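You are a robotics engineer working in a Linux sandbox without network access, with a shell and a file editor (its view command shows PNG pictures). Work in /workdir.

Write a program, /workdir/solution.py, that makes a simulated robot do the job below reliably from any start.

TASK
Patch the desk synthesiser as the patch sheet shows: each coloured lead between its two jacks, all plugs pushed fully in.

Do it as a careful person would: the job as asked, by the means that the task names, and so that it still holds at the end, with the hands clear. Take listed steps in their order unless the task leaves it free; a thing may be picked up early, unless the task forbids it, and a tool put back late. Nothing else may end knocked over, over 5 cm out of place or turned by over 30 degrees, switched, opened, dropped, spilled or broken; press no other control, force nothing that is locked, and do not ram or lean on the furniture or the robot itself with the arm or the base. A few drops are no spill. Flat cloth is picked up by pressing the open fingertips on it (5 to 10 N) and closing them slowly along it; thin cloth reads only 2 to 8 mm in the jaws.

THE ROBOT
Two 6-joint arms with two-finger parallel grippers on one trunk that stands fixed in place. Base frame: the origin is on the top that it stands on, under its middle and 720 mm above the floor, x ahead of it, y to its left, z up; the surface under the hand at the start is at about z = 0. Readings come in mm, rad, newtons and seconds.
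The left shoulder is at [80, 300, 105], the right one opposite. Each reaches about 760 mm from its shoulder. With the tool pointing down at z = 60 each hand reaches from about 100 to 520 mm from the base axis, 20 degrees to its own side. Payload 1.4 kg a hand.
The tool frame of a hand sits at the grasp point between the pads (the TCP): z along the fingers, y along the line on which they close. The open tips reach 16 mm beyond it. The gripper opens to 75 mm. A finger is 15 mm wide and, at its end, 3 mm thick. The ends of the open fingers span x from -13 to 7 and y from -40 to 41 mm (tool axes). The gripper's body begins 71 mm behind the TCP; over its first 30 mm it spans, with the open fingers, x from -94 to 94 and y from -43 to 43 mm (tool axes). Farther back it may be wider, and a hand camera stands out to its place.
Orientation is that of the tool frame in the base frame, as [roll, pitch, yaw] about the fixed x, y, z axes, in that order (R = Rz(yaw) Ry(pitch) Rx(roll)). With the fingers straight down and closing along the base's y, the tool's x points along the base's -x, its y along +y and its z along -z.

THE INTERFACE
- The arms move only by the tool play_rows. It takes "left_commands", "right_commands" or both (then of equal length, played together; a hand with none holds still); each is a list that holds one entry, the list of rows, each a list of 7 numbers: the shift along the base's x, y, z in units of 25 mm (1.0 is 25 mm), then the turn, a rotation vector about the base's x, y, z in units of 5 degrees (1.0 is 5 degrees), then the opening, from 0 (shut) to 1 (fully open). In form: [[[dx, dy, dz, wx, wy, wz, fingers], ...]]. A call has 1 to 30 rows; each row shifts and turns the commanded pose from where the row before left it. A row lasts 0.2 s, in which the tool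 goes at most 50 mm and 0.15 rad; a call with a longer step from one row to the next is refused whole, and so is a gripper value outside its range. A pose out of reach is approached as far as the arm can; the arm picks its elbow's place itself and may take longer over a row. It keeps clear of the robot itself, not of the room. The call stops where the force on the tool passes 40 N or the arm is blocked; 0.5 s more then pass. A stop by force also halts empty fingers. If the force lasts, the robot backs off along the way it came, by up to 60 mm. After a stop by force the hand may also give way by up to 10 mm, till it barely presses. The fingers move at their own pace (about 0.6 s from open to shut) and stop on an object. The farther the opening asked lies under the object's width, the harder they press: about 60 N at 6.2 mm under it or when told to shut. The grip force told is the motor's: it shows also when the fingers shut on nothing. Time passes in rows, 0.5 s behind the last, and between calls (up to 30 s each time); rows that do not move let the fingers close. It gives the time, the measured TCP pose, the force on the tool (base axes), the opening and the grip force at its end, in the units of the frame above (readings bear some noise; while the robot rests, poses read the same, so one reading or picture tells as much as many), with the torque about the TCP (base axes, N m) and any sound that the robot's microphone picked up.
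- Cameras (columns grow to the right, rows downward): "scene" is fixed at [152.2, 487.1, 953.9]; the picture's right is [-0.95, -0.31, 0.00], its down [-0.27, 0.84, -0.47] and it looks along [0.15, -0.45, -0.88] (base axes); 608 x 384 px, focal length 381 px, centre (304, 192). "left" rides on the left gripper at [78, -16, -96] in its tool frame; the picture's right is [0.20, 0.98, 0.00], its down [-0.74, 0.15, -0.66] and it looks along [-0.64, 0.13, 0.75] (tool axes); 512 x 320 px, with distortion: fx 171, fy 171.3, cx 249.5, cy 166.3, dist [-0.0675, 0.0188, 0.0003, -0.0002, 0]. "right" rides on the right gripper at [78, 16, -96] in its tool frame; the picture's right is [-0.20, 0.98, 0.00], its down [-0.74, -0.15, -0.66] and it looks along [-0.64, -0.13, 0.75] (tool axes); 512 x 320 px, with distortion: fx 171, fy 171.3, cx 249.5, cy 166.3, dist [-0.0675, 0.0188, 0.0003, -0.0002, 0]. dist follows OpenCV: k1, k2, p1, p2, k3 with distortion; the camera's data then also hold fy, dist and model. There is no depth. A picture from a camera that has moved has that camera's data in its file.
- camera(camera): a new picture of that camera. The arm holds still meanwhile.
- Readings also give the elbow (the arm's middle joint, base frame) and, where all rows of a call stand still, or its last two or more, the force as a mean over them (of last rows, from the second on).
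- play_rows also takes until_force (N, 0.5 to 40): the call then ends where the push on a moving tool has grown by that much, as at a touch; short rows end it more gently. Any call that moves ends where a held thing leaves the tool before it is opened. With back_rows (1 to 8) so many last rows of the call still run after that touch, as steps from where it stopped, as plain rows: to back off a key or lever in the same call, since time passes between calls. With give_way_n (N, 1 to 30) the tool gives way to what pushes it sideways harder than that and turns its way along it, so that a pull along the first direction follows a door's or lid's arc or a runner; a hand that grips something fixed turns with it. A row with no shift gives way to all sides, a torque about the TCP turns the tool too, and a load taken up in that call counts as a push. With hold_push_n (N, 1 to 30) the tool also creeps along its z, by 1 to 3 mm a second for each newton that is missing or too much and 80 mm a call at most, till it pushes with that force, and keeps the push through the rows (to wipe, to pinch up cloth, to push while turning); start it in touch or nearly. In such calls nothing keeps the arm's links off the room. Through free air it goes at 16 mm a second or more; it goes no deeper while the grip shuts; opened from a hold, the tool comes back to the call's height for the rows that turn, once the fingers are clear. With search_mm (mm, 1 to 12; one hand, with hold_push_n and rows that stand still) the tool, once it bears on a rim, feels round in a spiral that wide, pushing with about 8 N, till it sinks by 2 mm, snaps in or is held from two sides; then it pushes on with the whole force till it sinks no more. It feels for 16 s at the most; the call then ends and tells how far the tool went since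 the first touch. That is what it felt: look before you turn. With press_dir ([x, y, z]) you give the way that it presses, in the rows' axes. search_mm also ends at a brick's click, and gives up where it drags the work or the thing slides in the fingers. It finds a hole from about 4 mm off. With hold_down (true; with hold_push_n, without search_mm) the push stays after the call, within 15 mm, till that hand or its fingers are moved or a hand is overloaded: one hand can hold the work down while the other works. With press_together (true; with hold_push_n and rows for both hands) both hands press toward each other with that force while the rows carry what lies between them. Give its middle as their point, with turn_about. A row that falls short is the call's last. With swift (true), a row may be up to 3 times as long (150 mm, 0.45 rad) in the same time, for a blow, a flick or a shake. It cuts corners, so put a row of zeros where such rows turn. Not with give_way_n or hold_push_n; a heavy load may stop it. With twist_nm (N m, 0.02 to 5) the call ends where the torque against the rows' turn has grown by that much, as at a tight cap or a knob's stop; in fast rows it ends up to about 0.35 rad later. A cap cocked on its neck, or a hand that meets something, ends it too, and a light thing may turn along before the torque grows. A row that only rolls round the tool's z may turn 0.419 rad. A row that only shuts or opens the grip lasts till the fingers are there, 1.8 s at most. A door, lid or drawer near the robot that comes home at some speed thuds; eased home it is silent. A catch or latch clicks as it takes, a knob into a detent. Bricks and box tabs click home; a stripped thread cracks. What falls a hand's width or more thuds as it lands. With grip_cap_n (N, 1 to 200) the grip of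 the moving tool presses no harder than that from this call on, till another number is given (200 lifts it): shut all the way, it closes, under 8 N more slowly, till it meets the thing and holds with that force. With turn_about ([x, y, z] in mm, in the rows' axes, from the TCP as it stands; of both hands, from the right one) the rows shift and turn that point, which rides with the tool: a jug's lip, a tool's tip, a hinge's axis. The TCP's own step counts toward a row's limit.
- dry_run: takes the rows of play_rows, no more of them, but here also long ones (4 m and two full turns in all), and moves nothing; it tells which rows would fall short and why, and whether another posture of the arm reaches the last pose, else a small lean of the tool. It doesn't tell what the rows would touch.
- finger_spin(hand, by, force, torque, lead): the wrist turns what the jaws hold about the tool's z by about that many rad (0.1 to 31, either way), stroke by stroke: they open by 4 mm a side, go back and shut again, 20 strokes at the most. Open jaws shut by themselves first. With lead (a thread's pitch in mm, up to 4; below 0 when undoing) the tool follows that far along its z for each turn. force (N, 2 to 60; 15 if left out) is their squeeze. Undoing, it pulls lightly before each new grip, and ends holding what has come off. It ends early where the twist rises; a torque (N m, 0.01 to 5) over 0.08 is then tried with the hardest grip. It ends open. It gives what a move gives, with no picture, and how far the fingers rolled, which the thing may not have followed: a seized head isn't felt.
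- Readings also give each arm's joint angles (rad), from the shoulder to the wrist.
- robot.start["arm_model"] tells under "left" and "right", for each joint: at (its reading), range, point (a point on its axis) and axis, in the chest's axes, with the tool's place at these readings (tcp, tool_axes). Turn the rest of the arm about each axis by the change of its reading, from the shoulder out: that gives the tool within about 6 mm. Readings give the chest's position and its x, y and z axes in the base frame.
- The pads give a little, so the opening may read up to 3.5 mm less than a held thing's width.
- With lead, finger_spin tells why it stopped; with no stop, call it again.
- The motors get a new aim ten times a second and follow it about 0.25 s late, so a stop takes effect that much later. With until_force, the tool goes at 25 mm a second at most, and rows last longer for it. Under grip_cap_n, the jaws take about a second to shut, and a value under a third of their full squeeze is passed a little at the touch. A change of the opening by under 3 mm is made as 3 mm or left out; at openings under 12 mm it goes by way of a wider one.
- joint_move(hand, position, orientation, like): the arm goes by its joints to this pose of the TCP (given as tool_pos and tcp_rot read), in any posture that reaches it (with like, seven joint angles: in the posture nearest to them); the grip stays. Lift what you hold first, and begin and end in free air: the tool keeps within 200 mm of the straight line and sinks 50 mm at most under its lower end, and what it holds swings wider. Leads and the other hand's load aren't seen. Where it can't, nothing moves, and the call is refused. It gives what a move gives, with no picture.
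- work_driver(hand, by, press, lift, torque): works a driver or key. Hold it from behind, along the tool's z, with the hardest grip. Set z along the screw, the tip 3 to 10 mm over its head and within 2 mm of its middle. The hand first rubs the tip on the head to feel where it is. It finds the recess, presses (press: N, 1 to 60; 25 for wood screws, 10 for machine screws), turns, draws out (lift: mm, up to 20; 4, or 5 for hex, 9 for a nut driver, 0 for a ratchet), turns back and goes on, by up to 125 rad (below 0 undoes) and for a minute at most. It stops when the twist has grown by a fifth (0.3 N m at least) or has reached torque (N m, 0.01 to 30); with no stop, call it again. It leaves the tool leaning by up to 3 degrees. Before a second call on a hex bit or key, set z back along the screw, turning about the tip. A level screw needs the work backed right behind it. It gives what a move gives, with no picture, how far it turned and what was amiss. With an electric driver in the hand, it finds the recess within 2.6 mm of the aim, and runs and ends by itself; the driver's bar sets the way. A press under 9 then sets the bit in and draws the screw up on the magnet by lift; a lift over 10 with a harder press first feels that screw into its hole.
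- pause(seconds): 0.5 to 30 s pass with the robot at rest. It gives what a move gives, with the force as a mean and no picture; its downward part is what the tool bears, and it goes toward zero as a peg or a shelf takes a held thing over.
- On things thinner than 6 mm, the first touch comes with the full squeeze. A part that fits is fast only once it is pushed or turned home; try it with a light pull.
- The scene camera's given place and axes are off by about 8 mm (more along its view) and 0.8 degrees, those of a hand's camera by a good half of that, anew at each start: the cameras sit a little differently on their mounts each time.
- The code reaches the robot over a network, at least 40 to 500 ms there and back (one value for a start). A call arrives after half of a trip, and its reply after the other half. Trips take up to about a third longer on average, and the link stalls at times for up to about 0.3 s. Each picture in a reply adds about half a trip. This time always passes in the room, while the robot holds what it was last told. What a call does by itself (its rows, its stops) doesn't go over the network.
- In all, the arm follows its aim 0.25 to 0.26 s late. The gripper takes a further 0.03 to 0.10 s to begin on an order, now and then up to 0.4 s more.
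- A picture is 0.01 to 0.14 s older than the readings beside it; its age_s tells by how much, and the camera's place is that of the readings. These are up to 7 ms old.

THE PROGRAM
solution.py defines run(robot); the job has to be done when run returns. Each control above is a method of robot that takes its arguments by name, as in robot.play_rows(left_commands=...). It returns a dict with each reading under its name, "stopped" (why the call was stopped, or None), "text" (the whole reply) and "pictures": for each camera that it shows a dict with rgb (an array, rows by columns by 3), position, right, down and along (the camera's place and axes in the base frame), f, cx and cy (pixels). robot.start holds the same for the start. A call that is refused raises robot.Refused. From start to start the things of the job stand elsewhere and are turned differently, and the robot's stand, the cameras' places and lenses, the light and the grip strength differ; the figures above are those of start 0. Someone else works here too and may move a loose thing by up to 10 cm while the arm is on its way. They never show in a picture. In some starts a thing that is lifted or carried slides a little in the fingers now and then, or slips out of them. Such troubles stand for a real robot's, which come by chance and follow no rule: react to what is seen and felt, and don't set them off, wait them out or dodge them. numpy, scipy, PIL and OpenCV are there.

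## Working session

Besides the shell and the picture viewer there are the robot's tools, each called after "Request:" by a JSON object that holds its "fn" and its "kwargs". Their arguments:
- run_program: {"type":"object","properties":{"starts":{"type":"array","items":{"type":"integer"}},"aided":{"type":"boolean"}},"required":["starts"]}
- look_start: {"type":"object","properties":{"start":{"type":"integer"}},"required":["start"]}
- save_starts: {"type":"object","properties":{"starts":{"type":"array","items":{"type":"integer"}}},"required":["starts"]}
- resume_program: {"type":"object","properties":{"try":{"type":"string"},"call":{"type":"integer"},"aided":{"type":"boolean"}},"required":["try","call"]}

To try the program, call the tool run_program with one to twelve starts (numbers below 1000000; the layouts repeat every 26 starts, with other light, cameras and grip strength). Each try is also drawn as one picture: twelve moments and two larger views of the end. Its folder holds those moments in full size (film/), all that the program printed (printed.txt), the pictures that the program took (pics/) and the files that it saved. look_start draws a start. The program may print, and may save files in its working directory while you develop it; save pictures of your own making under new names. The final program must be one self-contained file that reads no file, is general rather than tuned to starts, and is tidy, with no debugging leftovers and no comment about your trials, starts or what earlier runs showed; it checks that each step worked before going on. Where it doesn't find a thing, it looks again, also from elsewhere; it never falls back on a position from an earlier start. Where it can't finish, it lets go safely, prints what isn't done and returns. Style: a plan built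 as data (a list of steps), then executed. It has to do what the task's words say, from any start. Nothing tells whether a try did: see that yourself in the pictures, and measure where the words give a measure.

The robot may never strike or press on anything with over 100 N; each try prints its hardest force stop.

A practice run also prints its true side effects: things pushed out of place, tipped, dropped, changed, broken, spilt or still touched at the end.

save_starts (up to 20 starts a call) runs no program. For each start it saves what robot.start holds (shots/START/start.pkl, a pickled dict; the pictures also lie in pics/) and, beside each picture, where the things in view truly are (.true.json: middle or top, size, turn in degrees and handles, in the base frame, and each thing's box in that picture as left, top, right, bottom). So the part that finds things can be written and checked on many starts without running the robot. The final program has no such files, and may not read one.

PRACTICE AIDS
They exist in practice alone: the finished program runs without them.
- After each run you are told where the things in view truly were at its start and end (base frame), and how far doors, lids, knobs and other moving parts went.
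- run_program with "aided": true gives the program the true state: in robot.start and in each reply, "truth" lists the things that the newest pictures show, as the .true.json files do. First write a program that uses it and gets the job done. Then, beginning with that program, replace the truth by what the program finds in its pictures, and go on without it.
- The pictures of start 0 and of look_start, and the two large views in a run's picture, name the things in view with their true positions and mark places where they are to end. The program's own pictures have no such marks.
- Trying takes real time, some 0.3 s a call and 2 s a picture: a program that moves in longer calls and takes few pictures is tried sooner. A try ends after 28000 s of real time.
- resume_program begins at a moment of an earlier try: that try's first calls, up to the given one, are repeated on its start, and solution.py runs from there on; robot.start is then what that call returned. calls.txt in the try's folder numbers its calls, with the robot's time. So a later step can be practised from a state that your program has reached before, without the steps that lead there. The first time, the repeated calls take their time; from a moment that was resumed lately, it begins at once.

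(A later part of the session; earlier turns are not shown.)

```bash
cd /workdir; cat src/00_head.py src/10_geometry.py src/50_chain.py src/60_arm.py
```

```text
"""Patches the desk synthesiser as its patch sheet shows."""

import math
from collections import Counter, namedtuple
from functools import lru_cache
from itertools import product

import cv2
import numpy as np
from PIL import Image, ImageDraw, ImageFont
from scipy import ndimage
from scipy.optimize import least_squares, minimize
from scipy.spatial.transform import Rotation
# ---------------------------------------------------------------- geometry

def pose(rotation=None, position=(0, 0, 0)):
    """A rigid placement as a 4 x 4 matrix."""
    matrix = np.eye(4)
    if rotation is not None:
        matrix[:3, :3] = rotation
    matrix[:3, 3] = position
    return matrix


def nudge(twist):
    """The placement of a shift (mm) and a rotation vector (rad)."""
    return pose(cv2.Rodrigues(np.array(twist[3:], float))[0], twist[:3])


def twist_of(matrix):
    return np.r_[matrix[:3, 3], Rotation.from_matrix(matrix[:3, :3]).as_rotvec()]


def turn_between(first, second):
    """The rotation vector, in the outer frame, that turns one placement into the other."""
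    return cv2.Rodrigues(second[:3, :3] @ first[:3, :3].T)[0].ravel()


def inverse(matrix):
    return pose(matrix[:3, :3].T, -matrix[:3, :3].T @ matrix[:3, 3])


def carry(matrix, points):
    return np.asarray(points, float) @ matrix[:3, :3].T + matrix[:3, 3]


def unit(vector):
    return np.asarray(vector, float) / np.linalg.norm(vector, axis=-1, keepdims=True)


def apart(first, second):
    return float(np.linalg.norm(first[:3, 3] - second[:3, 3]))


def about_z(degrees):
    return Rotation.from_euler("z", degrees, degrees=True).as_matrix()


def wrap(degrees):
    return (degrees + 180) % 360 - 180


def heading_of(direction):
    return math.degrees(math.atan2(direction[1], direction[0]))


def hand_axes(heading, lean, roll=0):
    """Tool axes: fingers down, their tips leaning toward the heading, rolled about it (degrees)."""
    turn = Rotation.from_euler("ZXY", [heading, roll, -lean], degrees=True)
    return turn.as_matrix() @ np.diag([-1.0, 1.0, -1.0])


def hand_pose(x, y, z, heading, lean, roll=0):
    return pose(hand_axes(heading, lean, roll), (x, y, z))


def moved(matrix, shift):
    return pose(None, shift) @ matrix


def at_height(matrix, z):
    return moved(matrix, (0, 0, z - matrix[2, 3]))


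def on_desk(matrix):
    return pose(about_z(heading_of(matrix[:3, 0])), (*matrix[:2, 3], 0))


class View:
    """A picture with its lens. Points are given in the camera's own frame."""

    def __init__(self, picture):
        self.rgb = np.ascontiguousarray(picture["rgb"], np.uint8)
        self.size = np.array(self.rgb.shape[1::-1])
        self.focal = np.array([picture["f"], picture.get("fy", picture["f"])], float)
        self.centre = np.array([picture["cx"], picture["cy"]], float)
        self.dist = np.array(picture.get("dist", np.zeros(5)), float)
        axes = np.column_stack([picture["right"], picture["down"], picture["along"]])
        self.told = pose(Rotation.from_matrix(axes).as_matrix(), picture["position"])
        self.log_grey = np.log(cv2.cvtColor(self.rgb, cv2.COLOR_RGB2GRAY).astype(np.float32) + 8)

    def project(self, points):
        depth = np.maximum(points[..., 2], 1.0)
        x, y = np.clip(points[..., 0] / depth, -4, 4), np.clip(points[..., 1] / depth, -4, 4)
        k1, k2, p1, p2, k3 = self.dist
        r = x * x + y * y
        gain = 1 + r * (k1 + r * (k2 + r * k3))
        bent = np.stack([x * gain + 2 * p1 * x * y + p2 * (r + 2 * x * x),
                         y * gain + p1 * (r + 2 * y * y) + 2 * p2 * x * y], -1)
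        return bent * self.focal + self.centre

    def rays(self, pixels):
        lens = np.array([[self.focal[0], 0, self.centre[0]], [0, self.focal[1], self.centre[1]], [0, 0, 1]])
        flat = cv2.undistortPointsIter(np.asarray(pixels, float).reshape(-1, 1, 2), lens, self.dist, None, None,
                                       (cv2.TERM_CRITERIA_COUNT, 20, 0)).reshape(-1, 2)
        return unit(np.column_stack([flat, np.ones(len(flat))]))

    def inside(self, pixels, margin=1):
        return np.all((pixels >= margin) & (pixels <= self.size - 1 - margin), -1)

    def sample(self, image, points):
        """The image's values at a grid of points, and which of the points it shows."""
        pixels = self.project(points).astype(np.float32)
        values = cv2.remap(image, pixels, None, cv2.INTER_LINEAR, borderMode=cv2.BORDER_REPLICATE)
        return values, self.inside(pixels) & (points[..., 2] > 1)


def blur(image, sigma):
    return cv2.GaussianBlur(image, (0, 0), sigma)


def ramp(values, low, high):
    return np.clip((values - low) / (high - low), 0, 1)
# ---------------------------------------------------------------- an arm's joints

JOINT_STIFFNESS = np.array([80e3, 80e3, 80e3, 10e3, 10e3, 10e3])  # N mm per rad


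class Chain:
    """The kinematics of one arm."""

    def __init__(self, model, chest):
        self.used = [index for index, (low, high) in enumerate(model["range"]) if high > low]
        self.rest = np.array(model["at"])[self.used]
        self.limits = np.array(model["range"])[self.used].T
        self.points = carry(chest, np.array(model["point"])[self.used])
        self.axes = unit(np.array(model["axis"])[self.used]) @ chest[:3, :3].T
        self.tool = chest @ pose(Rotation.from_matrix(np.array(model["tool_axes"]).T).as_matrix(), model["tcp"])

    def place(self, joints):
        """The tool's pose, and a point and the direction of each joint's axis."""
        link, points, axes = np.eye(4), [], []
        for point, axis, angle in zip(self.points, self.axes, joints - self.rest):
            points.append(carry(link, point))
            axes.append(link[:3, :3] @ axis)
            turn = cv2.Rodrigues(axis * angle)[0]
            link = link @ pose(turn, point - turn @ point)
        return link @ self.tool, np.array(points), np.array(axes)

    def forward(self, joints):
        return self.place(joints)[0]

    def torques(self, joints, force, at):
        """The joint torques that go with a force through a point (base frame)."""
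        _, points, axes = self.place(joints)
        return np.sum(axes * np.cross(at - points, force), 1)

    def weight(self, joints):
        """Roughly the torque (N m) that the links' weight puts on each joint."""
        tool, points, axes = self.place(joints)
        centres = np.array([points[0], (points[1] + points[2]) / 2, (points[2] + points[3]) / 2,
                            points[4], points[5], carry(tool, (0, 0, -90))])
        masses = np.triu(np.tile([0, 1.4, 1.0, 0.45, 0.4, 0.7], (6, 1)))
        levers = masses @ centres - masses.sum(1)[:, None] * points
        return np.sum(axes * np.cross(levers, (0, 0, -9.81e-3)), 1)

    def solve(self, goal, joints):
        """The joint angles near the given ones that reach the goal, or None."""
        joints = np.array(joints)
        for _ in range(30):
            tool, points, axes = self.place(joints)
            error = np.r_[goal[:3, 3] - tool[:3, 3], 200 * turn_between(tool, goal)]
            if np.abs(error).max() < 0.02:
                return joints
            jacobian = np.vstack([np.cross(axes, tool[:3, 3] - points).T, 200 * axes.T])
            step = np.linalg.solve(jacobian.T @ jacobian + 4 * np.eye(6), jacobian.T @ error)
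            joints += step / max(1, np.abs(step).max() / 0.4)
        return None

    def room(self, joints):
        """How far (rad) a posture is from the joints' limits and from a stretched elbow."""
        if joints is None:
            return -1.0
        return min((joints - self.limits[0]).min(), (self.limits[1] - joints).min(), (joints[2] - 0.45) / 2)
# ---------------------------------------------------------------- moving an arm

class Trouble(Exception):
    """A step did not work."""


# What the readings may be off by (mm, rad).
ERROR_SPREAD = np.r_[0.012, 0.015, 0.015, 0.05, 0.05, 0.05,  # each joint's zero
                     [0.004] * 3, [0.01] * 3,                # its sag per N m
                     4, 4, 7, [0.008] * 3,                   # the camera's place on the hand
                     10, 4, 3, 0.008, 0.015, 0.001,          # the arm's foot
                     3, 2, 3]                                # the hand's place on the wrist

Sighting = namedtuple("Sighting", "view joints camera")


class Arm:
    """One arm with its hand and camera. Poses are true poses, as far as the calibration knows them."""

    def __init__(self, robot, side):
        start = robot.start
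        self.robot, self.side = robot, side
        self.outward = 1 if side == "left" else -1
        self.chain = Chain(start["arm_model"][side], pose(np.array(start["chest axes"]).T, start["chest position"]))
        self.errors = np.zeros(len(ERROR_SPREAD))
        self.tips, self.fits = [], []
        self.take(start)
        self.aim, self.slack = self.reading, np.eye(4)
        self.fingers = min(self.opening, FULL_OPENING)
        self.told_mount = inverse(self.reading) @ View(start["pictures"][side]).told

    def take(self, reply):
        side = self.side
        self.reading = pose(Rotation.from_euler("xyz", reply[f"{side}_tcp_rot"]).as_matrix(), reply[f"{side}_tool_pos"])
        self.joints = self.joints_at(self.reading, np.array(reply[f"{side}_joint angles"])[self.chain.used])
        self.opening = reply[f"{side}_opening"]
        self.force = np.array(reply[f"{side}_wrist_force"], float)

    def joints_at(self, reading, guess):
        joints = self.chain.solve(reading, guess)
        return guess if joints is None else joints

    def joint_errors(self, joints):
        return self.errors[:6] + self.errors[6:12] * self.chain.weight(joints)

    def true_pose(self, joints):
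        return self.foot @ self.chain.forward(joints + self.joint_errors(joints)) @ pose(None, self.errors[24:])

    @property
    def foot(self):
        return pose(None, self.chain.points[0]) @ nudge(self.errors[18:24]) @ pose(None, -self.chain.points[0])

    @property
    def mount(self):
        return self.told_mount @ nudge(self.errors[12:18])

    @property
    def tool(self):
        return self.true_pose(self.joints)

    def joints_for(self, goal):
        """The joint readings at which the tool truly has the given pose, or None."""
        guess = self.chain.rest.copy()
        bearing = heading_of(carry(goal, (0, 0, -130)) - self.chain.points[0])
        guess[0], guess[5] = math.radians(-bearing), math.radians(wrap(bearing + 90 - heading_of(goal[:3, 1])))
        joints = self.chain.solve(inverse(self.foot) @ goal @ pose(None, -self.errors[24:]), guess)
        return None if joints is None else joints - self.joint_errors(joints - self.joint_errors(joints))

    def reaches(self, *goals):
        """Whether the poses leave room in the joints, and between the camera and the arm's own foot."""
        for goal in goals:
            camera = carry(goal @ self.told_mount, (0, 0, 0)) - self.chain.points[0]
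            if camera[2] < 135 and math.hypot(*camera[:2]) < 104 or self.chain.room(self.joints_for(goal)) < 0.1:
                return False
        return True

    def reading_for(self, goal):
        joints = self.joints_for(goal)
        if self.chain.room(joints) < 0:
            raise Trouble(f"the {self.side} hand can't reach {np.round(goal[:3, 3])}")
        return self.chain.forward(joints)

    def play(self, aims):
        """Leads the commanded pose through the given ones, a row each. Gives the sounds heard."""
        heard = ""
        for first in range(0, len(aims), 30):
            rows = []
            for aim in aims[first:first + 30]:
                rows.append([*((aim[:3, 3] - self.aim[:3, 3]) / 25).tolist(),
                             *(np.degrees(turn_between(self.aim, aim)) / 5).tolist(), float(self.fingers / FULL_OPENING)])
                self.aim = aim
            reply = self.robot.play_rows(**{f"{self.side}_commands": [rows]})
            self.take(reply)
            heard += str(reply.get("heard") or "")
            if reply["stopped"]:
                self.aim = self.reading
                raise Trouble(f"the {self.side} arm was stopped: {reply['stopped']}")
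        return heard

    def lead_through(self, aims, step):
        """Plays straight stretches from aim to aim, at the given length (mm) a row."""
        path = [self.aim]
        for aim in aims:
            last = path[-1]
            shift, turn = aim[:3, 3] - last[:3, 3], turn_between(last, aim)
            count = max(1, math.ceil(np.linalg.norm(shift) / step), math.ceil(np.linalg.norm(turn) / 0.12))
            path += [pose(cv2.Rodrigues(turn * part)[0] @ last[:3, :3], last[:3, 3] + shift * part)
                     for part in np.arange(1, count + 1) / count]
        return self.play(path[1:] + path[-1:] * 2)

    def travel(self, *goals, step=35):
        """Goes through free air by way of the given poses."""
        self.lead_through([self.reading_for(goal) for goal in goals], step)
        if np.linalg.norm(self.aim[:3, 3] - self.reading[:3, 3]) > 20:
            self.aim = self.reading
            raise Trouble(f"the {self.side} arm fell short of {np.round(goals[-1][:3, 3])}")

    def shift(self, goal, step=8):
        """Moves the command by what the tool lacks to the goal."""
        self.lead_through([self.reading_for(goal) @ inverse(self.reading) @ self.aim], step)

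    def settle(self, goal, miss, tries=4):
        """Nudges the hand until miss(), its distance from the goal in tolerances, is under 1."""
        for _ in range(tries):
            if miss() < 1:
                return
            self.shift(goal)

    def press(self, goal, force, at, step=10):
        """Commands the pose beyond the goal at which the soft joints put a force through a point, unbent."""
        joints = self.joints_for(goal)
        if joints is None:
            raise Trouble(f"the {self.side} hand can't press there")
        bent = joints + self.chain.torques(joints, force, at) / JOINT_STIFFNESS
        return self.lead_through([self.chain.forward(bent) @ self.slack], step)

    def note_slack(self):
        """Remembers how far the hand rests from its command, so that pressing starts without a jump."""
        self.slack = inverse(self.reading) @ self.aim

    def grip(self, opening):
        self.fingers = opening
        self.play([self.aim] * 2)

    def look(self):
        view = View(self.robot.camera(camera=self.side)["pictures"][self.side])
        return Sighting(view, self.joints, self.tool @ self.mount)


def calibrate(arms, panel):
    """Fits the arms' errors to their views of the panel and of their fingertips.

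    Gives the panel's pose and the largest misfit of a view (in units of its expected scatter).
    """
    scatter = np.diag(np.repeat([0.7, 0.004], 3) ** 2)
    views = [(arm, joints, inverse(fit.camera),
              np.linalg.inv(np.linalg.cholesky(np.linalg.inv(fit.information + np.eye(6) * 1e-4) + scatter)))
             for arm in arms for joints, fit in arm.fits]
    spread = np.r_[100, 100, 0.3, np.tile(ERROR_SPREAD, len(arms))]

    def placed(values):
        return panel @ nudge([values[0], values[1], 0, 0, 0, values[2]])

    def misfit(scaled):
        values = scaled * spread
        for arm, errors in zip(arms, np.split(values[3:], len(arms))):
            arm.errors = errors
        to_panel = inverse(placed(values))
        parts = [whiten @ twist_of(seen @ to_panel @ arm.true_pose(joints) @ arm.mount)
                 for arm, joints, seen, whiten in views]
        for arm in arms:
            for view, point, pixel in arm.tips:
                off = (view.project(carry(inverse(arm.mount), point)) - pixel) / 0.4
                parts.append(off / (1 + off @ off / 9) ** 0.4)
        return np.concatenate(parts + [scaled])

    best = least_squares(misfit, np.r_[0, 0, 0, np.concatenate([arm.errors for arm in arms])] / spread,
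                         method="lm", ftol=1e-3).x
    worst = np.linalg.norm(misfit(best)[:6 * len(views)].reshape(-1, 6), axis=1).max(initial=0)
    return placed(best * spread), worst
```

```bash
cd /workdir; cat src/70_bench.py src/80_job.py src/90_run.py
```

```text
# ---------------------------------------------------------------- getting to know the bench

def hand_points(opening):
    """Points on the outside of the fingers, the gripper's body and the camera's bracket (tool frame)."""
    fingers = [(x, side * (opening / 2 + 3 + 9 * part), 16 - 76 * part) for part in np.linspace(0, 1, 7)
               for x in np.linspace(-4 - 46 * part, 7 + 20 * part, 3) for side in (1, -1)]
    body = [(x, y, z) for x in (-70, -25, 20, 60, 96) for y in (-43, 0, 43) for z in (-71, -105)]
    return np.array(fingers + body)


def box_distance(points, low, high):
    beyond = np.maximum(np.array(low) - points, points - np.array(high))
    return np.linalg.norm(np.maximum(beyond, 0), axis=-1) + np.minimum(beyond.max(-1), 0)


class Bench:
    """The two arms, where the synthesiser and the sheet stand, and what the sheet asks for."""

    def __init__(self, robot):
        self.arms = [Arm(robot, side) for side in ("left", "right")]
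        self.panel = pose(None, (335, 0, 0))
        self.sheet = None
        self.patch = {}
        self.high_views = []
        self.busy = None

    def case_distance(self, points):
        return box_distance(carry(inverse(self.panel), points), (-2, -CASE_HALF_WIDTH, -50),
                            (CASE_DEPTH, CASE_HALF_WIDTH, CASE_HEIGHT))

    def clearance(self, tool, opening):
        """How far (mm) the hand stays from the synthesiser and the sheet."""
        points = carry(tool, hand_points(opening))
        sheet = usual_sheet(self.panel) if self.sheet is None else self.sheet
        return min(self.case_distance(points).min(),
                   box_distance(carry(inverse(sheet), points), (-5, -215, -220), (150, 215, 115)).min())

    def rise(self, arm, height):
        """Lifts the hand straight up, leaning it as the wrist needs for that."""
        tool = arm.tool
        if tool[2, 3] < height - 10:
            heading = heading_of(tool[:3, 1]) - 90
            choices = [at_height(tool, height)] + [hand_pose(*tool[:2, 3], height, heading * part, 28) for part in (1, 0.5, 0)]
            arm.travel(next((choice for choice in choices if arm.reaches(choice)), choices[-1]))

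    def park(self, arm):
        self.rise(arm, 120)
        arm.travel(hand_pose(320, arm.outward * 320, 200, 0, 35))

    def use(self, arm):
        """Gets the other arm out of the way."""
        if self.busy not in (None, arm):
            self.park(self.busy)
        self.busy = arm

    def measure_fingers(self, arm):
        """Looks at the fingertips against the wall, which tells how the camera sits on the hand."""
        self.use(arm)
        for opening, y, z, heading in ((75, 260, 290, -5), (45, 190, 290, -10), (75, 300, 330, 0), (60, 200, 340, 10)):
            arm.fingers = opening
            arm.travel(hand_pose(390, arm.outward * y, z, arm.outward * heading, 76))
            sighting = arm.look()
            note('tips',opening=arm.opening)
            self.high_views.append((arm, sighting))
            for side in (1, -1):
                pixel = find_fingertip(sighting.view, arm.told_mount, side, arm.opening)
                if pixel is not None:
                    arm.tips.append((sighting.view, fingertip(side, arm.opening), pixel))
            if len(arm.tips) >= 4:
                return
        raise Trouble(f"the {arm.side} fingertips don't show")

    def find_panel(self, arm):
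        """Searches for the panel from well above and before it. Gives the sighting and the fit."""
        for x, y, heading in ((240, 110, 0), (220, 20, 0), (270, 170, -15), (190, 110, 0)):
            arm.travel(hand_pose(x, arm.outward * y, 140, arm.outward * heading, 45))
            sighting = arm.look()
            fit = search_print(PANEL, sighting.view, sighting.camera, self.panel, 120, 20, 9)
            if fit:
                return sighting, fit
        raise Trouble("the synthesiser's panel wasn't found")

    def measure_arm(self, arm):
        """Looks at the panel from several sides and learns from that how the arm's readings are off."""
        self.use(arm)
        arm.fingers, arm.fits, out = 30, [], arm.outward
        sighting, fit = self.find_panel(arm)
        views = [(-60, out * 150, 90, 0, 28), (-70, out * 220, 110, -out * 30, 28), (-70, out * 60, 110, out * 22, 22),
                 (-60, -out * 30, 80, 0, 35), (-100, out * 100, 110, 0, 40), (-50, out * 90, 120, -out * 15, 30)]
        while True:
            if fit:
                arm.fits.append((sighting.joints, fit))
                note('cal',fit=tuple(fit))
                self.panel, misfit = calibrate(self.arms, self.panel)
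                dbg(arm.side,'cal',fit.support,misfit,twist_of(self.panel)*[1,1,1,57.3,57.3,57.3])
                if misfit > 7:
                    raise Trouble("the views of the panel disagree")
            goals = [self.panel @ hand_pose(*view) for view in views]
            usable = [index for index, goal in enumerate(goals) if arm.reaches(goal)]
            if len(arm.fits) == 5 or not usable:
                break
            arm.travel(goals[usable[0]])
            del views[usable[0]]
            sighting = arm.look()
            fit = search_print(PANEL, sighting.view, sighting.camera, self.panel, 16, 4, 3)
        if len(arm.fits) < 3:
            raise Trouble(f"the {arm.side} camera saw the panel too seldom")

    def read_sheet(self):
        """Reads the diagram from the views taken so far, then from more places until they agree."""
        readings = []
        places = [(arm, hand_pose(x, arm.outward * y, z, -arm.outward * heading, 70))
                  for x, y, z, heading in ((20, 150, 290, 12), (0, 30, 300, 0), (60, 240, 300, 30), (-50, 100, 250, 5))
                  for arm in self.arms]
        views = list(self.high_views)
        while views or places:
            if views:
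                arm, sighting = views.pop(0)
            else:
                arm, place = places.pop(0)
                if not arm.reaches(self.panel @ place):
                    continue
                self.use(arm)
                self.rise(arm, 150)
                arm.travel(self.panel @ place)
                sighting = arm.look()
            camera = arm.true_pose(sighting.joints) @ arm.mount
            if self.sheet is None:
                fit = search_print(SHEET, sighting.view, camera, usual_sheet(self.panel), 130, 12, 0)
            else:
                fit = search_print(SHEET, sighting.view, camera, self.sheet, 12, 0, 0)
            self.sheet = camera @ inverse(fit.camera) if fit else None
            if fit:
                readings.append(read_diagram(sighting.view, fit.camera))
                dbg('sheet',fit.support,''.join((x or '?')[0] for x in readings[-1]))
                self.patch = agreed_patch(readings)
                if self.patch:
                    return
        raise Trouble("the patch sheet couldn't be read")

    def sight_panel(self, arm):
        """A picture and the panel's pose as this hand sees it from here. Follows a synthesiser that was moved."""
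        sighting = arm.look()
        for reach, turn, tilt in ((5, 0, 0), (120, 20, 0)):
            fit = search_print(PANEL, sighting.view, sighting.camera, self.panel, reach, turn, tilt)
            if fit:
                seen = sighting.camera @ inverse(fit.camera)
                note('panel',fit=tuple(fit),camera=sighting.camera)
                if apart(seen, self.panel) > 10 or np.linalg.norm(turn_between(seen, self.panel)) > 0.05:
                    dbg('panel moved',twist_of(inverse(self.panel)@seen),fit.support)
                    self.panel = on_desk(seen)
                return sighting, seen
        raise Trouble("the panel doesn't show")
# ---------------------------------------------------------------- handling the leads

LEAN = 28.0                 # the fingers' lean that keeps them off the panel when a plug is home
GRIP_AHEAD = 8.0            # how far the plug's middle lies ahead of the TCP
GRIP_OPENING = 28.0
HOVER, CARRY_HEIGHT = 55.0, 105.0
STAND_OFF, PIN_LENGTH = 12.0, 14.0
CORD_LENGTH = 400.0
SURE_SCORE = 0.8
PUSHES = (7, 11, 14, 17, 20)  # N
POKES = [(0, 0), (0, 1.8), (0, -1.8), (1.8, 0), (-1.8, 0), (1.8, 2.8), (-1.8, -2.8), (-1.8, 2.8), (1.8, -2.8),
         (0, 4.2), (0, -4.2)]   # mm to the left and up

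Grasp = namedtuple("Grasp", "arm flipped lean roll")


def lowest_tip(tool, opening):
    return carry(tool, [fingertip(side, opening) + (0.5, 0, 0.5) for side in (1, -1)])[:, 2].min()


def grasp_pose(place, grasp):
    """The hand's pose with its fingertips on the desk, either side of a lying plug."""
    ahead = 0 if grasp.flipped else GRIP_AHEAD * grasp.lean / LEAN
    tool = pose(hand_axes(180 * grasp.flipped, grasp.lean), (-ahead, 0, 0))
    tool = at_height(tool, -PLUG_RADIUS - lowest_tip(tool, 0))
    tool = place @ nudge([0, 0, 0, math.radians(grasp.roll), 0, 0]) @ tool
    return moved(tool, (0, 0, -lowest_tip(tool, GRIP_OPENING)))


def between_fingers(held):
    """A plug's place in the tool frame once the flat pads have lined it up."""
    axis = unit(held[:3, 0] * (1, 0, 1))
    across = np.array([0.0, 1.0, 0.0])
    return pose(np.column_stack([axis, across, np.cross(axis, across)]), held[:3, 3] * (1, 0, 1))


def jack_place(jack, depth, roll=0, aside=(0, 0)):
    """The place, in the panel frame, of a plug whose tip is so deep in a jack."""
    return nudge([*(jack_point(jack) + (depth - PLUG_TIP, *aside)), math.radians(roll), 0, 0])


class Job(Bench):
    """Finds the plugs, and takes them to their jacks."""

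    def __init__(self, robot):
        super().__init__(robot)
        self.loose = []
        self.seated = {}

    # Finding plugs.

    def viewpoints(self):
        spots = ((-10, 320, 0), (110, 330, 0), (-80, 130, 0), (-90, 300, 35), (-170, 130, 0), (20, 360, 40), (-150, 220, -40))
        for arm in self.arms:
            for x, y, heading in spots:
                for lean, height in ((10, 140), (22, 140), (30, 120)):
                    goal = self.panel @ hand_pose(x, arm.outward * y, height, arm.outward * heading, lean)
                    if arm.reaches(goal) and self.clearance(goal, FULL_OPENING) > 20:
                        yield arm, goal
                        break

    def is_loose(self, plug, camera):
        """False for what only seems to lie on the desk: a plug in its jack, or something on the case."""
        sight = unit(plug.place[:3, 3] - camera[:3, 3])
        for jack, colour in self.seated.items():
            offset = (self.panel @ jack_place(jack, PIN_LENGTH))[:3, 3] - camera[:3, 3]
            if colour == plug.colour and np.linalg.norm(np.cross(offset, sight)) < 14:
                return False
        return self.case_distance(plug.place[:3, 3]) > 0

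    def spot_plugs(self, arm, colours, reach=300):
        """Looks from where the hand is, and updates what is known of the loose plugs."""
        sighting = arm.look()
        found = PlugPicture(sighting.view).find(sighting.camera, colours, arm.tool[:3, 3], reach)
        found = [plug for plug in found if self.is_loose(plug, sighting.camera)]
        note('plugs',found=[tuple(p) for p in found],camera=sighting.camera)
        dbg(arm.side,'sees',*['%s%.2f/%.2f(%d,%d,%d)'%(p.colour[0],p.score,p.clutter,*p.place[:2,3],heading_of(p.place[:3,0])) for p in found])
        for colour in colours:
            fresh = [plug for plug in found if plug.colour == colour and plug.score > SURE_SCORE]
            older = [plug for plug in self.loose if plug.colour == colour
                     and all(apart(plug.place, other.place) > 20 for other in fresh)]
            count = 2 - list(self.seated.values()).count(colour)
            self.loose = [plug for plug in self.loose if plug.colour != colour] + (fresh + older)[:count]
        return found

    def look_from(self, arm, goal, colours):
        self.use(arm)
        self.rise(arm, CARRY_HEIGHT)
        arm.fingers = FULL_OPENING
        arm.travel(goal)
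        return self.spot_plugs(arm, colours)

    def survey(self):
        """Looks over the desk until a plug of every colour is known."""
        viewpoints = list(self.viewpoints())
        per_arm = [[view for view in viewpoints if view[0] is arm] for arm in self.arms[::-1]]
        for arm, goal in [view for start in (0, 2) for views in per_arm for view in views[start:start + 2]]:
            if all(sum(plug.colour == colour for plug in self.loose) == 2 for colour in self.patch):
                return
            self.look_from(arm, goal, self.patch)

    def find_plugs(self, colour, jack):
        """Loose plugs of a colour, looked for first where they were last seen."""
        hints = [plug.place for plug in self.loose if plug.colour == colour] or [self.panel @ jack_place(jack, -60)]
        viewpoints = sorted(self.viewpoints(), key=lambda view: apart(view[1] @ pose(None, (-20, 0, 100)), hints[0]))
        doubtful = []
        for arm, goal in viewpoints:
            found = self.look_from(arm, goal, [colour])
            if any(plug.score > SURE_SCORE for plug in found):
                return [plug for plug in found if plug.score > SURE_SCORE]
            doubtful += found
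        if not doubtful:
            raise Trouble(f"no loose {colour} plug was found")
        return sorted(doubtful, key=lambda plug: -plug.score)[:1]

    # Choosing how to take a plug.

    def jack_roll(self, arm, jack):
        """The least roll with which the hand can put a plug into the jack, or None."""
        held = inverse(grasp_pose(lying(0, 0, 0), Grasp(arm, False, LEAN, 0))) @ lying(0, 0, 0)
        for roll in (0, 10, -10, 20, -20):
            goals = [self.panel @ jack_place(jack, depth, roll) @ inverse(held) for depth in (-STAND_OFF, PIN_LENGTH + 25)]
            if arm.reaches(*goals, at_height(goals[0], CARRY_HEIGHT)):
                return roll
        return None

    def choose_grasp(self, plugs, jack):
        """The plug and the grasp that promise the least trouble, and whether that grasp can insert it."""
        choices = []
        for arm in self.arms:
            inserts = self.jack_roll(arm, jack)
            for plug in plugs:
                for flipped, lean, roll in product((False, True), (LEAN, 14, 2), (0, 12, -12)):
                    grasp = Grasp(arm, flipped, lean, roll)
                    tool = grasp_pose(plug.place, grasp)
                    gap = min(self.clearance(moved(tool, (0, 0, up)), GRIP_OPENING) for up in (0, HOVER))
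                    if gap > 1 and arm.reaches(tool, moved(tool, (0, 0, HOVER))):
                        direct = inserts is not None and lean == LEAN and not flipped
                        cost = (10 * plug.clutter + abs(roll) / 20 + max(0, 12 - gap) / 4 + 2 * flipped + (LEAN - lean) / 20
                                + (abs(inserts) / 25 if direct else 4) - arm.outward * plug.place[1, 3] / 1000)
                        choices.append((cost, plug, grasp, direct))
        if not choices:
            raise Trouble(f"the {plugs[0].colour} plug lies where no hand can take it")
        return min(choices, key=lambda choice: choice[0])[1:]

    # Picking up and laying down.

    def touch_down(self, arm, goal):
        """Lowers the hand until the desk stops it, and eases off."""
        arm.shift(moved(goal, (0, 0, 10)))
        for deeper in (5, 10, 15):
            arm.lead_through([moved(arm.aim, (0, 0, goal[2, 3] - deeper - arm.tool[2, 3] - (deeper > 5)))], 5)
            short = arm.tool[2, 3] - (goal[2, 3] - deeper)
            if short > 3:
                break
        dbg('touch',deeper,short,lowest_tip(arm.tool,arm.opening),arm.force,(arm.reading[:3,3]-arm.aim[:3,3]))

    def pick(self, plug, grasp):
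        """Takes a plug off the desk. Gives its place in the tool frame, or None if it no longer lies there."""
        arm, colour = grasp.arm, plug.colour
        self.use(arm)
        self.rise(arm, CARRY_HEIGHT)
        hover = moved(grasp_pose(plug.place, grasp), (0, 0, HOVER))
        arm.fingers = GRIP_OPENING
        arm.travel(*[goal for goal in (at_height(hover, CARRY_HEIGHT), hover) if arm.reaches(goal)])
        near = [other for other in self.spot_plugs(arm, [colour], 130) if apart(other.place, plug.place) < 15
                and other.place[:3, 0] @ plug.place[:3, 0] > 0.9]
        if not near:
            self.loose = [other for other in self.loose if apart(other.place, plug.place) > 15]
            return None
        place = near[0].place
        for _ in range(3):
            self.touch_down(arm, grasp_pose(place, grasp))
            sighting = arm.look()
            desk = lowest_tip(arm.tool, arm.opening)
            camera = moved(sighting.camera, (0, 0, -desk))
            seen = PlugPicture(sighting.view).fit_lying(colour, camera, (*place[:2, 3], heading_of(place[:3, 0])))
            note('down',found=[tuple(seen)],camera=camera)
            place = seen.place if seen.score > 0.65 else place
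            off = twist_of(inverse(grasp_pose(place, grasp)) @ moved(arm.tool, (0, 0, -desk)))
            slip = (arm.tool[:3, 3] - grasp_pose(place, grasp)[:3, 3]) @ place[:3, :3]
            dbg('down',seen.score,seen.clutter,slip,np.degrees(off[3:]),desk)
            if abs(slip[0]) < 2.5 and abs(slip[1]) < 4 and np.linalg.norm(off[3:]) < 0.14:
                break
            arm.shift(moved(arm.tool, (0, 0, 10)))
        place = moved(place, (0, 0, desk))
        arm.grip(0)
        self.loose = [other for other in self.loose if other.colour != colour or apart(other.place, place) > 15]
        if not 9 < arm.opening < 13:
            raise Trouble(f"the fingers closed to {arm.opening} mm, not on the {colour} plug")
        return between_fingers(inverse(arm.tool) @ place)

    def carry_to(self, arm, colour, goal):
        """Carries a plug round the front of the case to a pose, keeping its cord slack."""
        start = arm.tool
        here = carry(inverse(self.panel), start[:3, 3])
        tied = [carry(self.panel, jack_point(jack) - (60, 0, 0)) for jack, other in self.seated.items() if other == colour]
        toward = unit(((tied[0] if tied else goal[:3, 3]) - start[:3, 3]) * (1, 1, 0) + 1e-6)
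        lifted = moved(start, (0, 0, 45) + 8 * toward)
        route = [lifted]
        if here[0] > -50:
            lane = carry(self.panel, (-50, math.copysign(min(abs(here[1]), CASE_HALF_WIDTH + 50), here[1]), CARRY_HEIGHT))
            route += [moved(at_height(lifted, CARRY_HEIGHT), 0.25 * (lane - lifted[:3, 3]) * (1, 1, 0)),
                      pose(goal[:3, :3], lane)]
        route = [pose_ for pose_ in route if arm.reaches(pose_)] + [at_height(goal, CARRY_HEIGHT)]
        arm.travel(route[0], step=12)
        if len(route) > 1:
            arm.travel(*route[1:], step=22)
        if not 9 < arm.opening < 13:
            raise Trouble(f"the {colour} plug slipped out of the fingers")

    def lay_down(self, arm, colour, held, jack):
        """Lays a held plug on a clear spot before the panel, turned as far toward its jack as the wrist allows."""
        takers = [other for other in self.arms if self.jack_roll(other, jack) is not None]
        upright = between_fingers(held) if held[0, 2] < 0 else held @ nudge([0, 0, 0, math.pi, 0, 0])
        spots = []
        for x, y, turn in product((-90, -130), range(-240, 241, 30), (0, 30, -30, 60, -60, 90, -90, 120, -120)):
            place = self.panel @ lying(x, y, turn)
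            tool = place @ inverse(upright)
            cost = abs(turn) / 30 + abs(y - jack_point(jack)[1]) / 150 + apart(tool, arm.tool) / 400
            spots.append((cost, place, tool))
        usable = []
        for cost, place, tool in sorted(spots, key=lambda spot: spot[0]):
            if len(usable) < 12 and arm.reaches(tool, at_height(tool, CARRY_HEIGHT)) and any(
                    other.reaches(grasp_pose(moved(place, (0, -other.outward * 25, 0)), Grasp(other, False, LEAN, 0)))
                    for other in takers):
                usable.append((cost, place, tool))
        if not usable:
            raise Trouble(f"there is no spot to lay the {colour} plug down")
        self.carry_to(arm, colour, usable[0][2])
        sighting = arm.look()
        picture = PlugPicture(sighting.view)
        area = np.stack(np.broadcast_arrays(np.arange(-30.0, 30, 2)[:, None], np.arange(-22.0, 23, 2), -4.0), -1)
        _, place, tool = min(usable, key=lambda spot: spot[0] + 30 * picture.cords(sighting.camera, carry(spot[1], area)).mean())
        dbg('lay',place[:2,3],heading_of(place[:3,0]))
        arm.travel(at_height(tool, CARRY_HEIGHT), moved(tool, (0, 0, 25)), step=20)
        arm.shift(moved(tool, (0, 0, -1)))
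        arm.grip(GRIP_OPENING)
        arm.travel(moved(tool, (0, 0, HOVER)), step=15)
        self.loose.insert(0, Plug(colour, place, 0, 0))

    # Inserting.

    def check_hold(self, arm, colour, held, view):
        """The plug's place in the fingers as the picture shows it, and how well that fits."""
        local = inverse(arm.mount) @ held
        sight = unit(local[:3, 3])
        across = local[:3, 1]
        picture = PlugPicture(view)

        def placing(values):
            return moved(local, values[0] * np.cross(sight, across) + values[1] * across)

        values, score = picture.fit(colour, placing, np.zeros(2), (1.5, 1), np.array([3, 0.7]))
        dbg('hold',values,score,arm.opening)
        note('hold',held=held,fit=arm.mount@placing(values),mount=arm.mount,tool=arm.tool,colour=colour)
        return arm.mount @ placing(values), np.linalg.norm(values), score

    def push_home(self, arm, held, jack, panel, roll, aside):
        """Pushes the held plug straight at the jack, harder and harder. Tells whether it went home."""
        def tip():
            return carry(inverse(panel) @ arm.tool @ held, (PLUG_TIP, 0, 0)) - jack_point(jack)

        def goal(depth):
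            return panel @ jack_place(jack, depth, roll, aside) @ inverse(held)

        arm.settle(goal(-4), lambda: max(np.linalg.norm(tip()[1:] - aside) / 0.7, abs(tip()[0] + 4) / 2.5))
        dbg('aimed',aside,tip())
        arm.note_slack()
        home = False
        for force in PUSHES:
            depth = max(tip()[0], 0) + 1
            heard = arm.press(goal(depth), force * panel[:3, 0], carry(panel, jack_point(jack)))
            dbg('push',force,tip(),arm.force,heard)
            home = bool(heard) or tip()[0] > PIN_LENGTH + 1.5
            if home or force > 10 and tip()[0] < 5:
                break
        note('pushed',tip=tip(),home=home)
        rest = tip()[0] - 1 if home else -5
        arm.press(goal(min(tip()[0], PIN_LENGTH)), np.zeros(3), np.zeros(3), 25)
        if not home:
            arm.press(goal(rest), np.zeros(3), np.zeros(3))
        dbg('eased',tip(),arm.force)
        return home

    def insert(self, arm, colour, held, jack):
        """Takes the held plug to its jack and pushes it home. Tells whether that worked."""
        roll = self.jack_roll(arm, jack)

        def before(panel):
            return panel @ jack_place(jack, -STAND_OFF, roll) @ inverse(held)

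        self.carry_to(arm, colour, before(self.panel))
        _, panel = self.sight_panel(arm)
        arm.travel(*([at_height(before(panel), CARRY_HEIGHT)] if apart(at_height(before(panel), CARRY_HEIGHT), arm.tool) > 15 else []),
                   before(panel), step=15)
        sighting, panel = self.sight_panel(arm)
        held, shifted, score = self.check_hold(arm, colour, held, sighting.view)
        if score < 0.6 or shifted > 4:
            return False
        for aside in POKES:
            if self.push_home(arm, held, jack, panel, roll, np.array(aside)):
                self.seated[jack] = colour
                arm.grip(GRIP_OPENING - 4)
                arm.travel(moved(arm.tool, (0, 0, 25) - 6 * panel[:3, 0]), at_height(before(panel), CARRY_HEIGHT), step=15)
                return True
        return False

    def seating(self, sighting, panel, jack):
        """How well the picture shows the jack's plug, and how far (mm) it stands out from home."""
        local = inverse(sighting.camera) @ panel
        values, score = PlugPicture(sighting.view).fit(
            self.seated[jack], lambda values: local @ jack_place(jack, PIN_LENGTH - values[0], 0, (values[1], 0)),
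            np.zeros(2), (3, 1), np.array([10, 1]))
        dbg('seating',jack,values,score)
        return score, values[0]

    def connect(self, colour, jack):
        """Puts a loose plug of the colour into the jack, laying it down and taking it anew where needed."""
        for _ in range(6):
            known = [plug for plug in self.loose if plug.colour == colour and plug.score > 0]
            if not known or colour in self.seated.values():
                known = self.find_plugs(colour, jack)
            plug, grasp, direct = self.choose_grasp(known, jack)
            dbg('take',colour,plug.place[:2,3],heading_of(plug.place[:3,0]),grasp.arm.side,grasp[1:],direct)
            held = self.pick(plug, grasp)
            if held is None:
                continue
            if direct and self.insert(grasp.arm, colour, held, jack):
                self.seating(*self.sight_panel(grasp.arm), jack)
                return
            self.lay_down(grasp.arm, colour, held, jack)
        raise Trouble(f"the {colour} plug didn't go into {JACK_NAMES[jack]}")

    def let_go(self):
        for arm in self.arms:
            if arm.fingers < GRIP_OPENING / 2:
                arm.grip(GRIP_OPENING)
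            self.rise(arm, CARRY_HEIGHT)

    def connections(self):
        """The colours and jacks in a good order: leads that lie on top or before the panel first."""
        def rank(colour):
            plugs = [plug for plug in self.loose if plug.colour == colour]
            before = [carry(inverse(self.panel), plug.place[:3, 3]) - (-100, 0, 0) for plug in plugs]
            return (sum(max(plug.clutter - 0.08, 0) for plug in plugs) * 10 + 2 - len(plugs)
                    + min((np.linalg.norm(point) for point in before), default=0) / 500)

        order = []
        for colour in sorted(self.patch, key=rank):
            side = sum(carry(inverse(self.panel), plug.place[:3, 3])[1] for plug in self.loose if plug.colour == colour)
            order += [(colour, jack) for jack in sorted(self.patch[colour], reverse=bool(side < 0))]
        return order
# ---------------------------------------------------------------- the plan

Step = namedtuple("Step", "name action arguments")


def execute(job, plan, tries=3):
    """Carries out the steps. Gives the names of those that didn't work."""
    failed = []
    for step in plan:
        for _ in range(tries):
            try:
                dbg('STEP',step.name)
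                step.action(*step.arguments)
                break
            except (Trouble, job.refusal) as trouble:
                print(f"{step.name}: {trouble}")
                job.let_go()
        else:
            failed.append(step.name)
    return failed


def run(robot):
    job = Job(robot)
    job.refusal = robot.Refused
    plan = [Step(f"park the {arm.side} arm", job.park, (arm,)) for arm in job.arms]
    for arm in job.arms:
        plan += [Step(f"measure the {arm.side} fingers", job.measure_fingers, (arm,)),
                 Step(f"measure the {arm.side} arm", job.measure_arm, (arm,))]
    plan += [Step("read the sheet", job.read_sheet, ()), Step("look over the desk", job.survey, ())]
    failed = execute(job, plan)
    if not failed:
        failed = execute(job, [Step(f"{colour} lead into {JACK_NAMES[jack]}", job.connect, (colour, jack))
                               for colour, jack in job.connections()], 2)
    for arm in job.arms:
        job.park(arm)
    print("Not done: " + "; ".join(failed) if failed else "The synthesiser is patched.")
```

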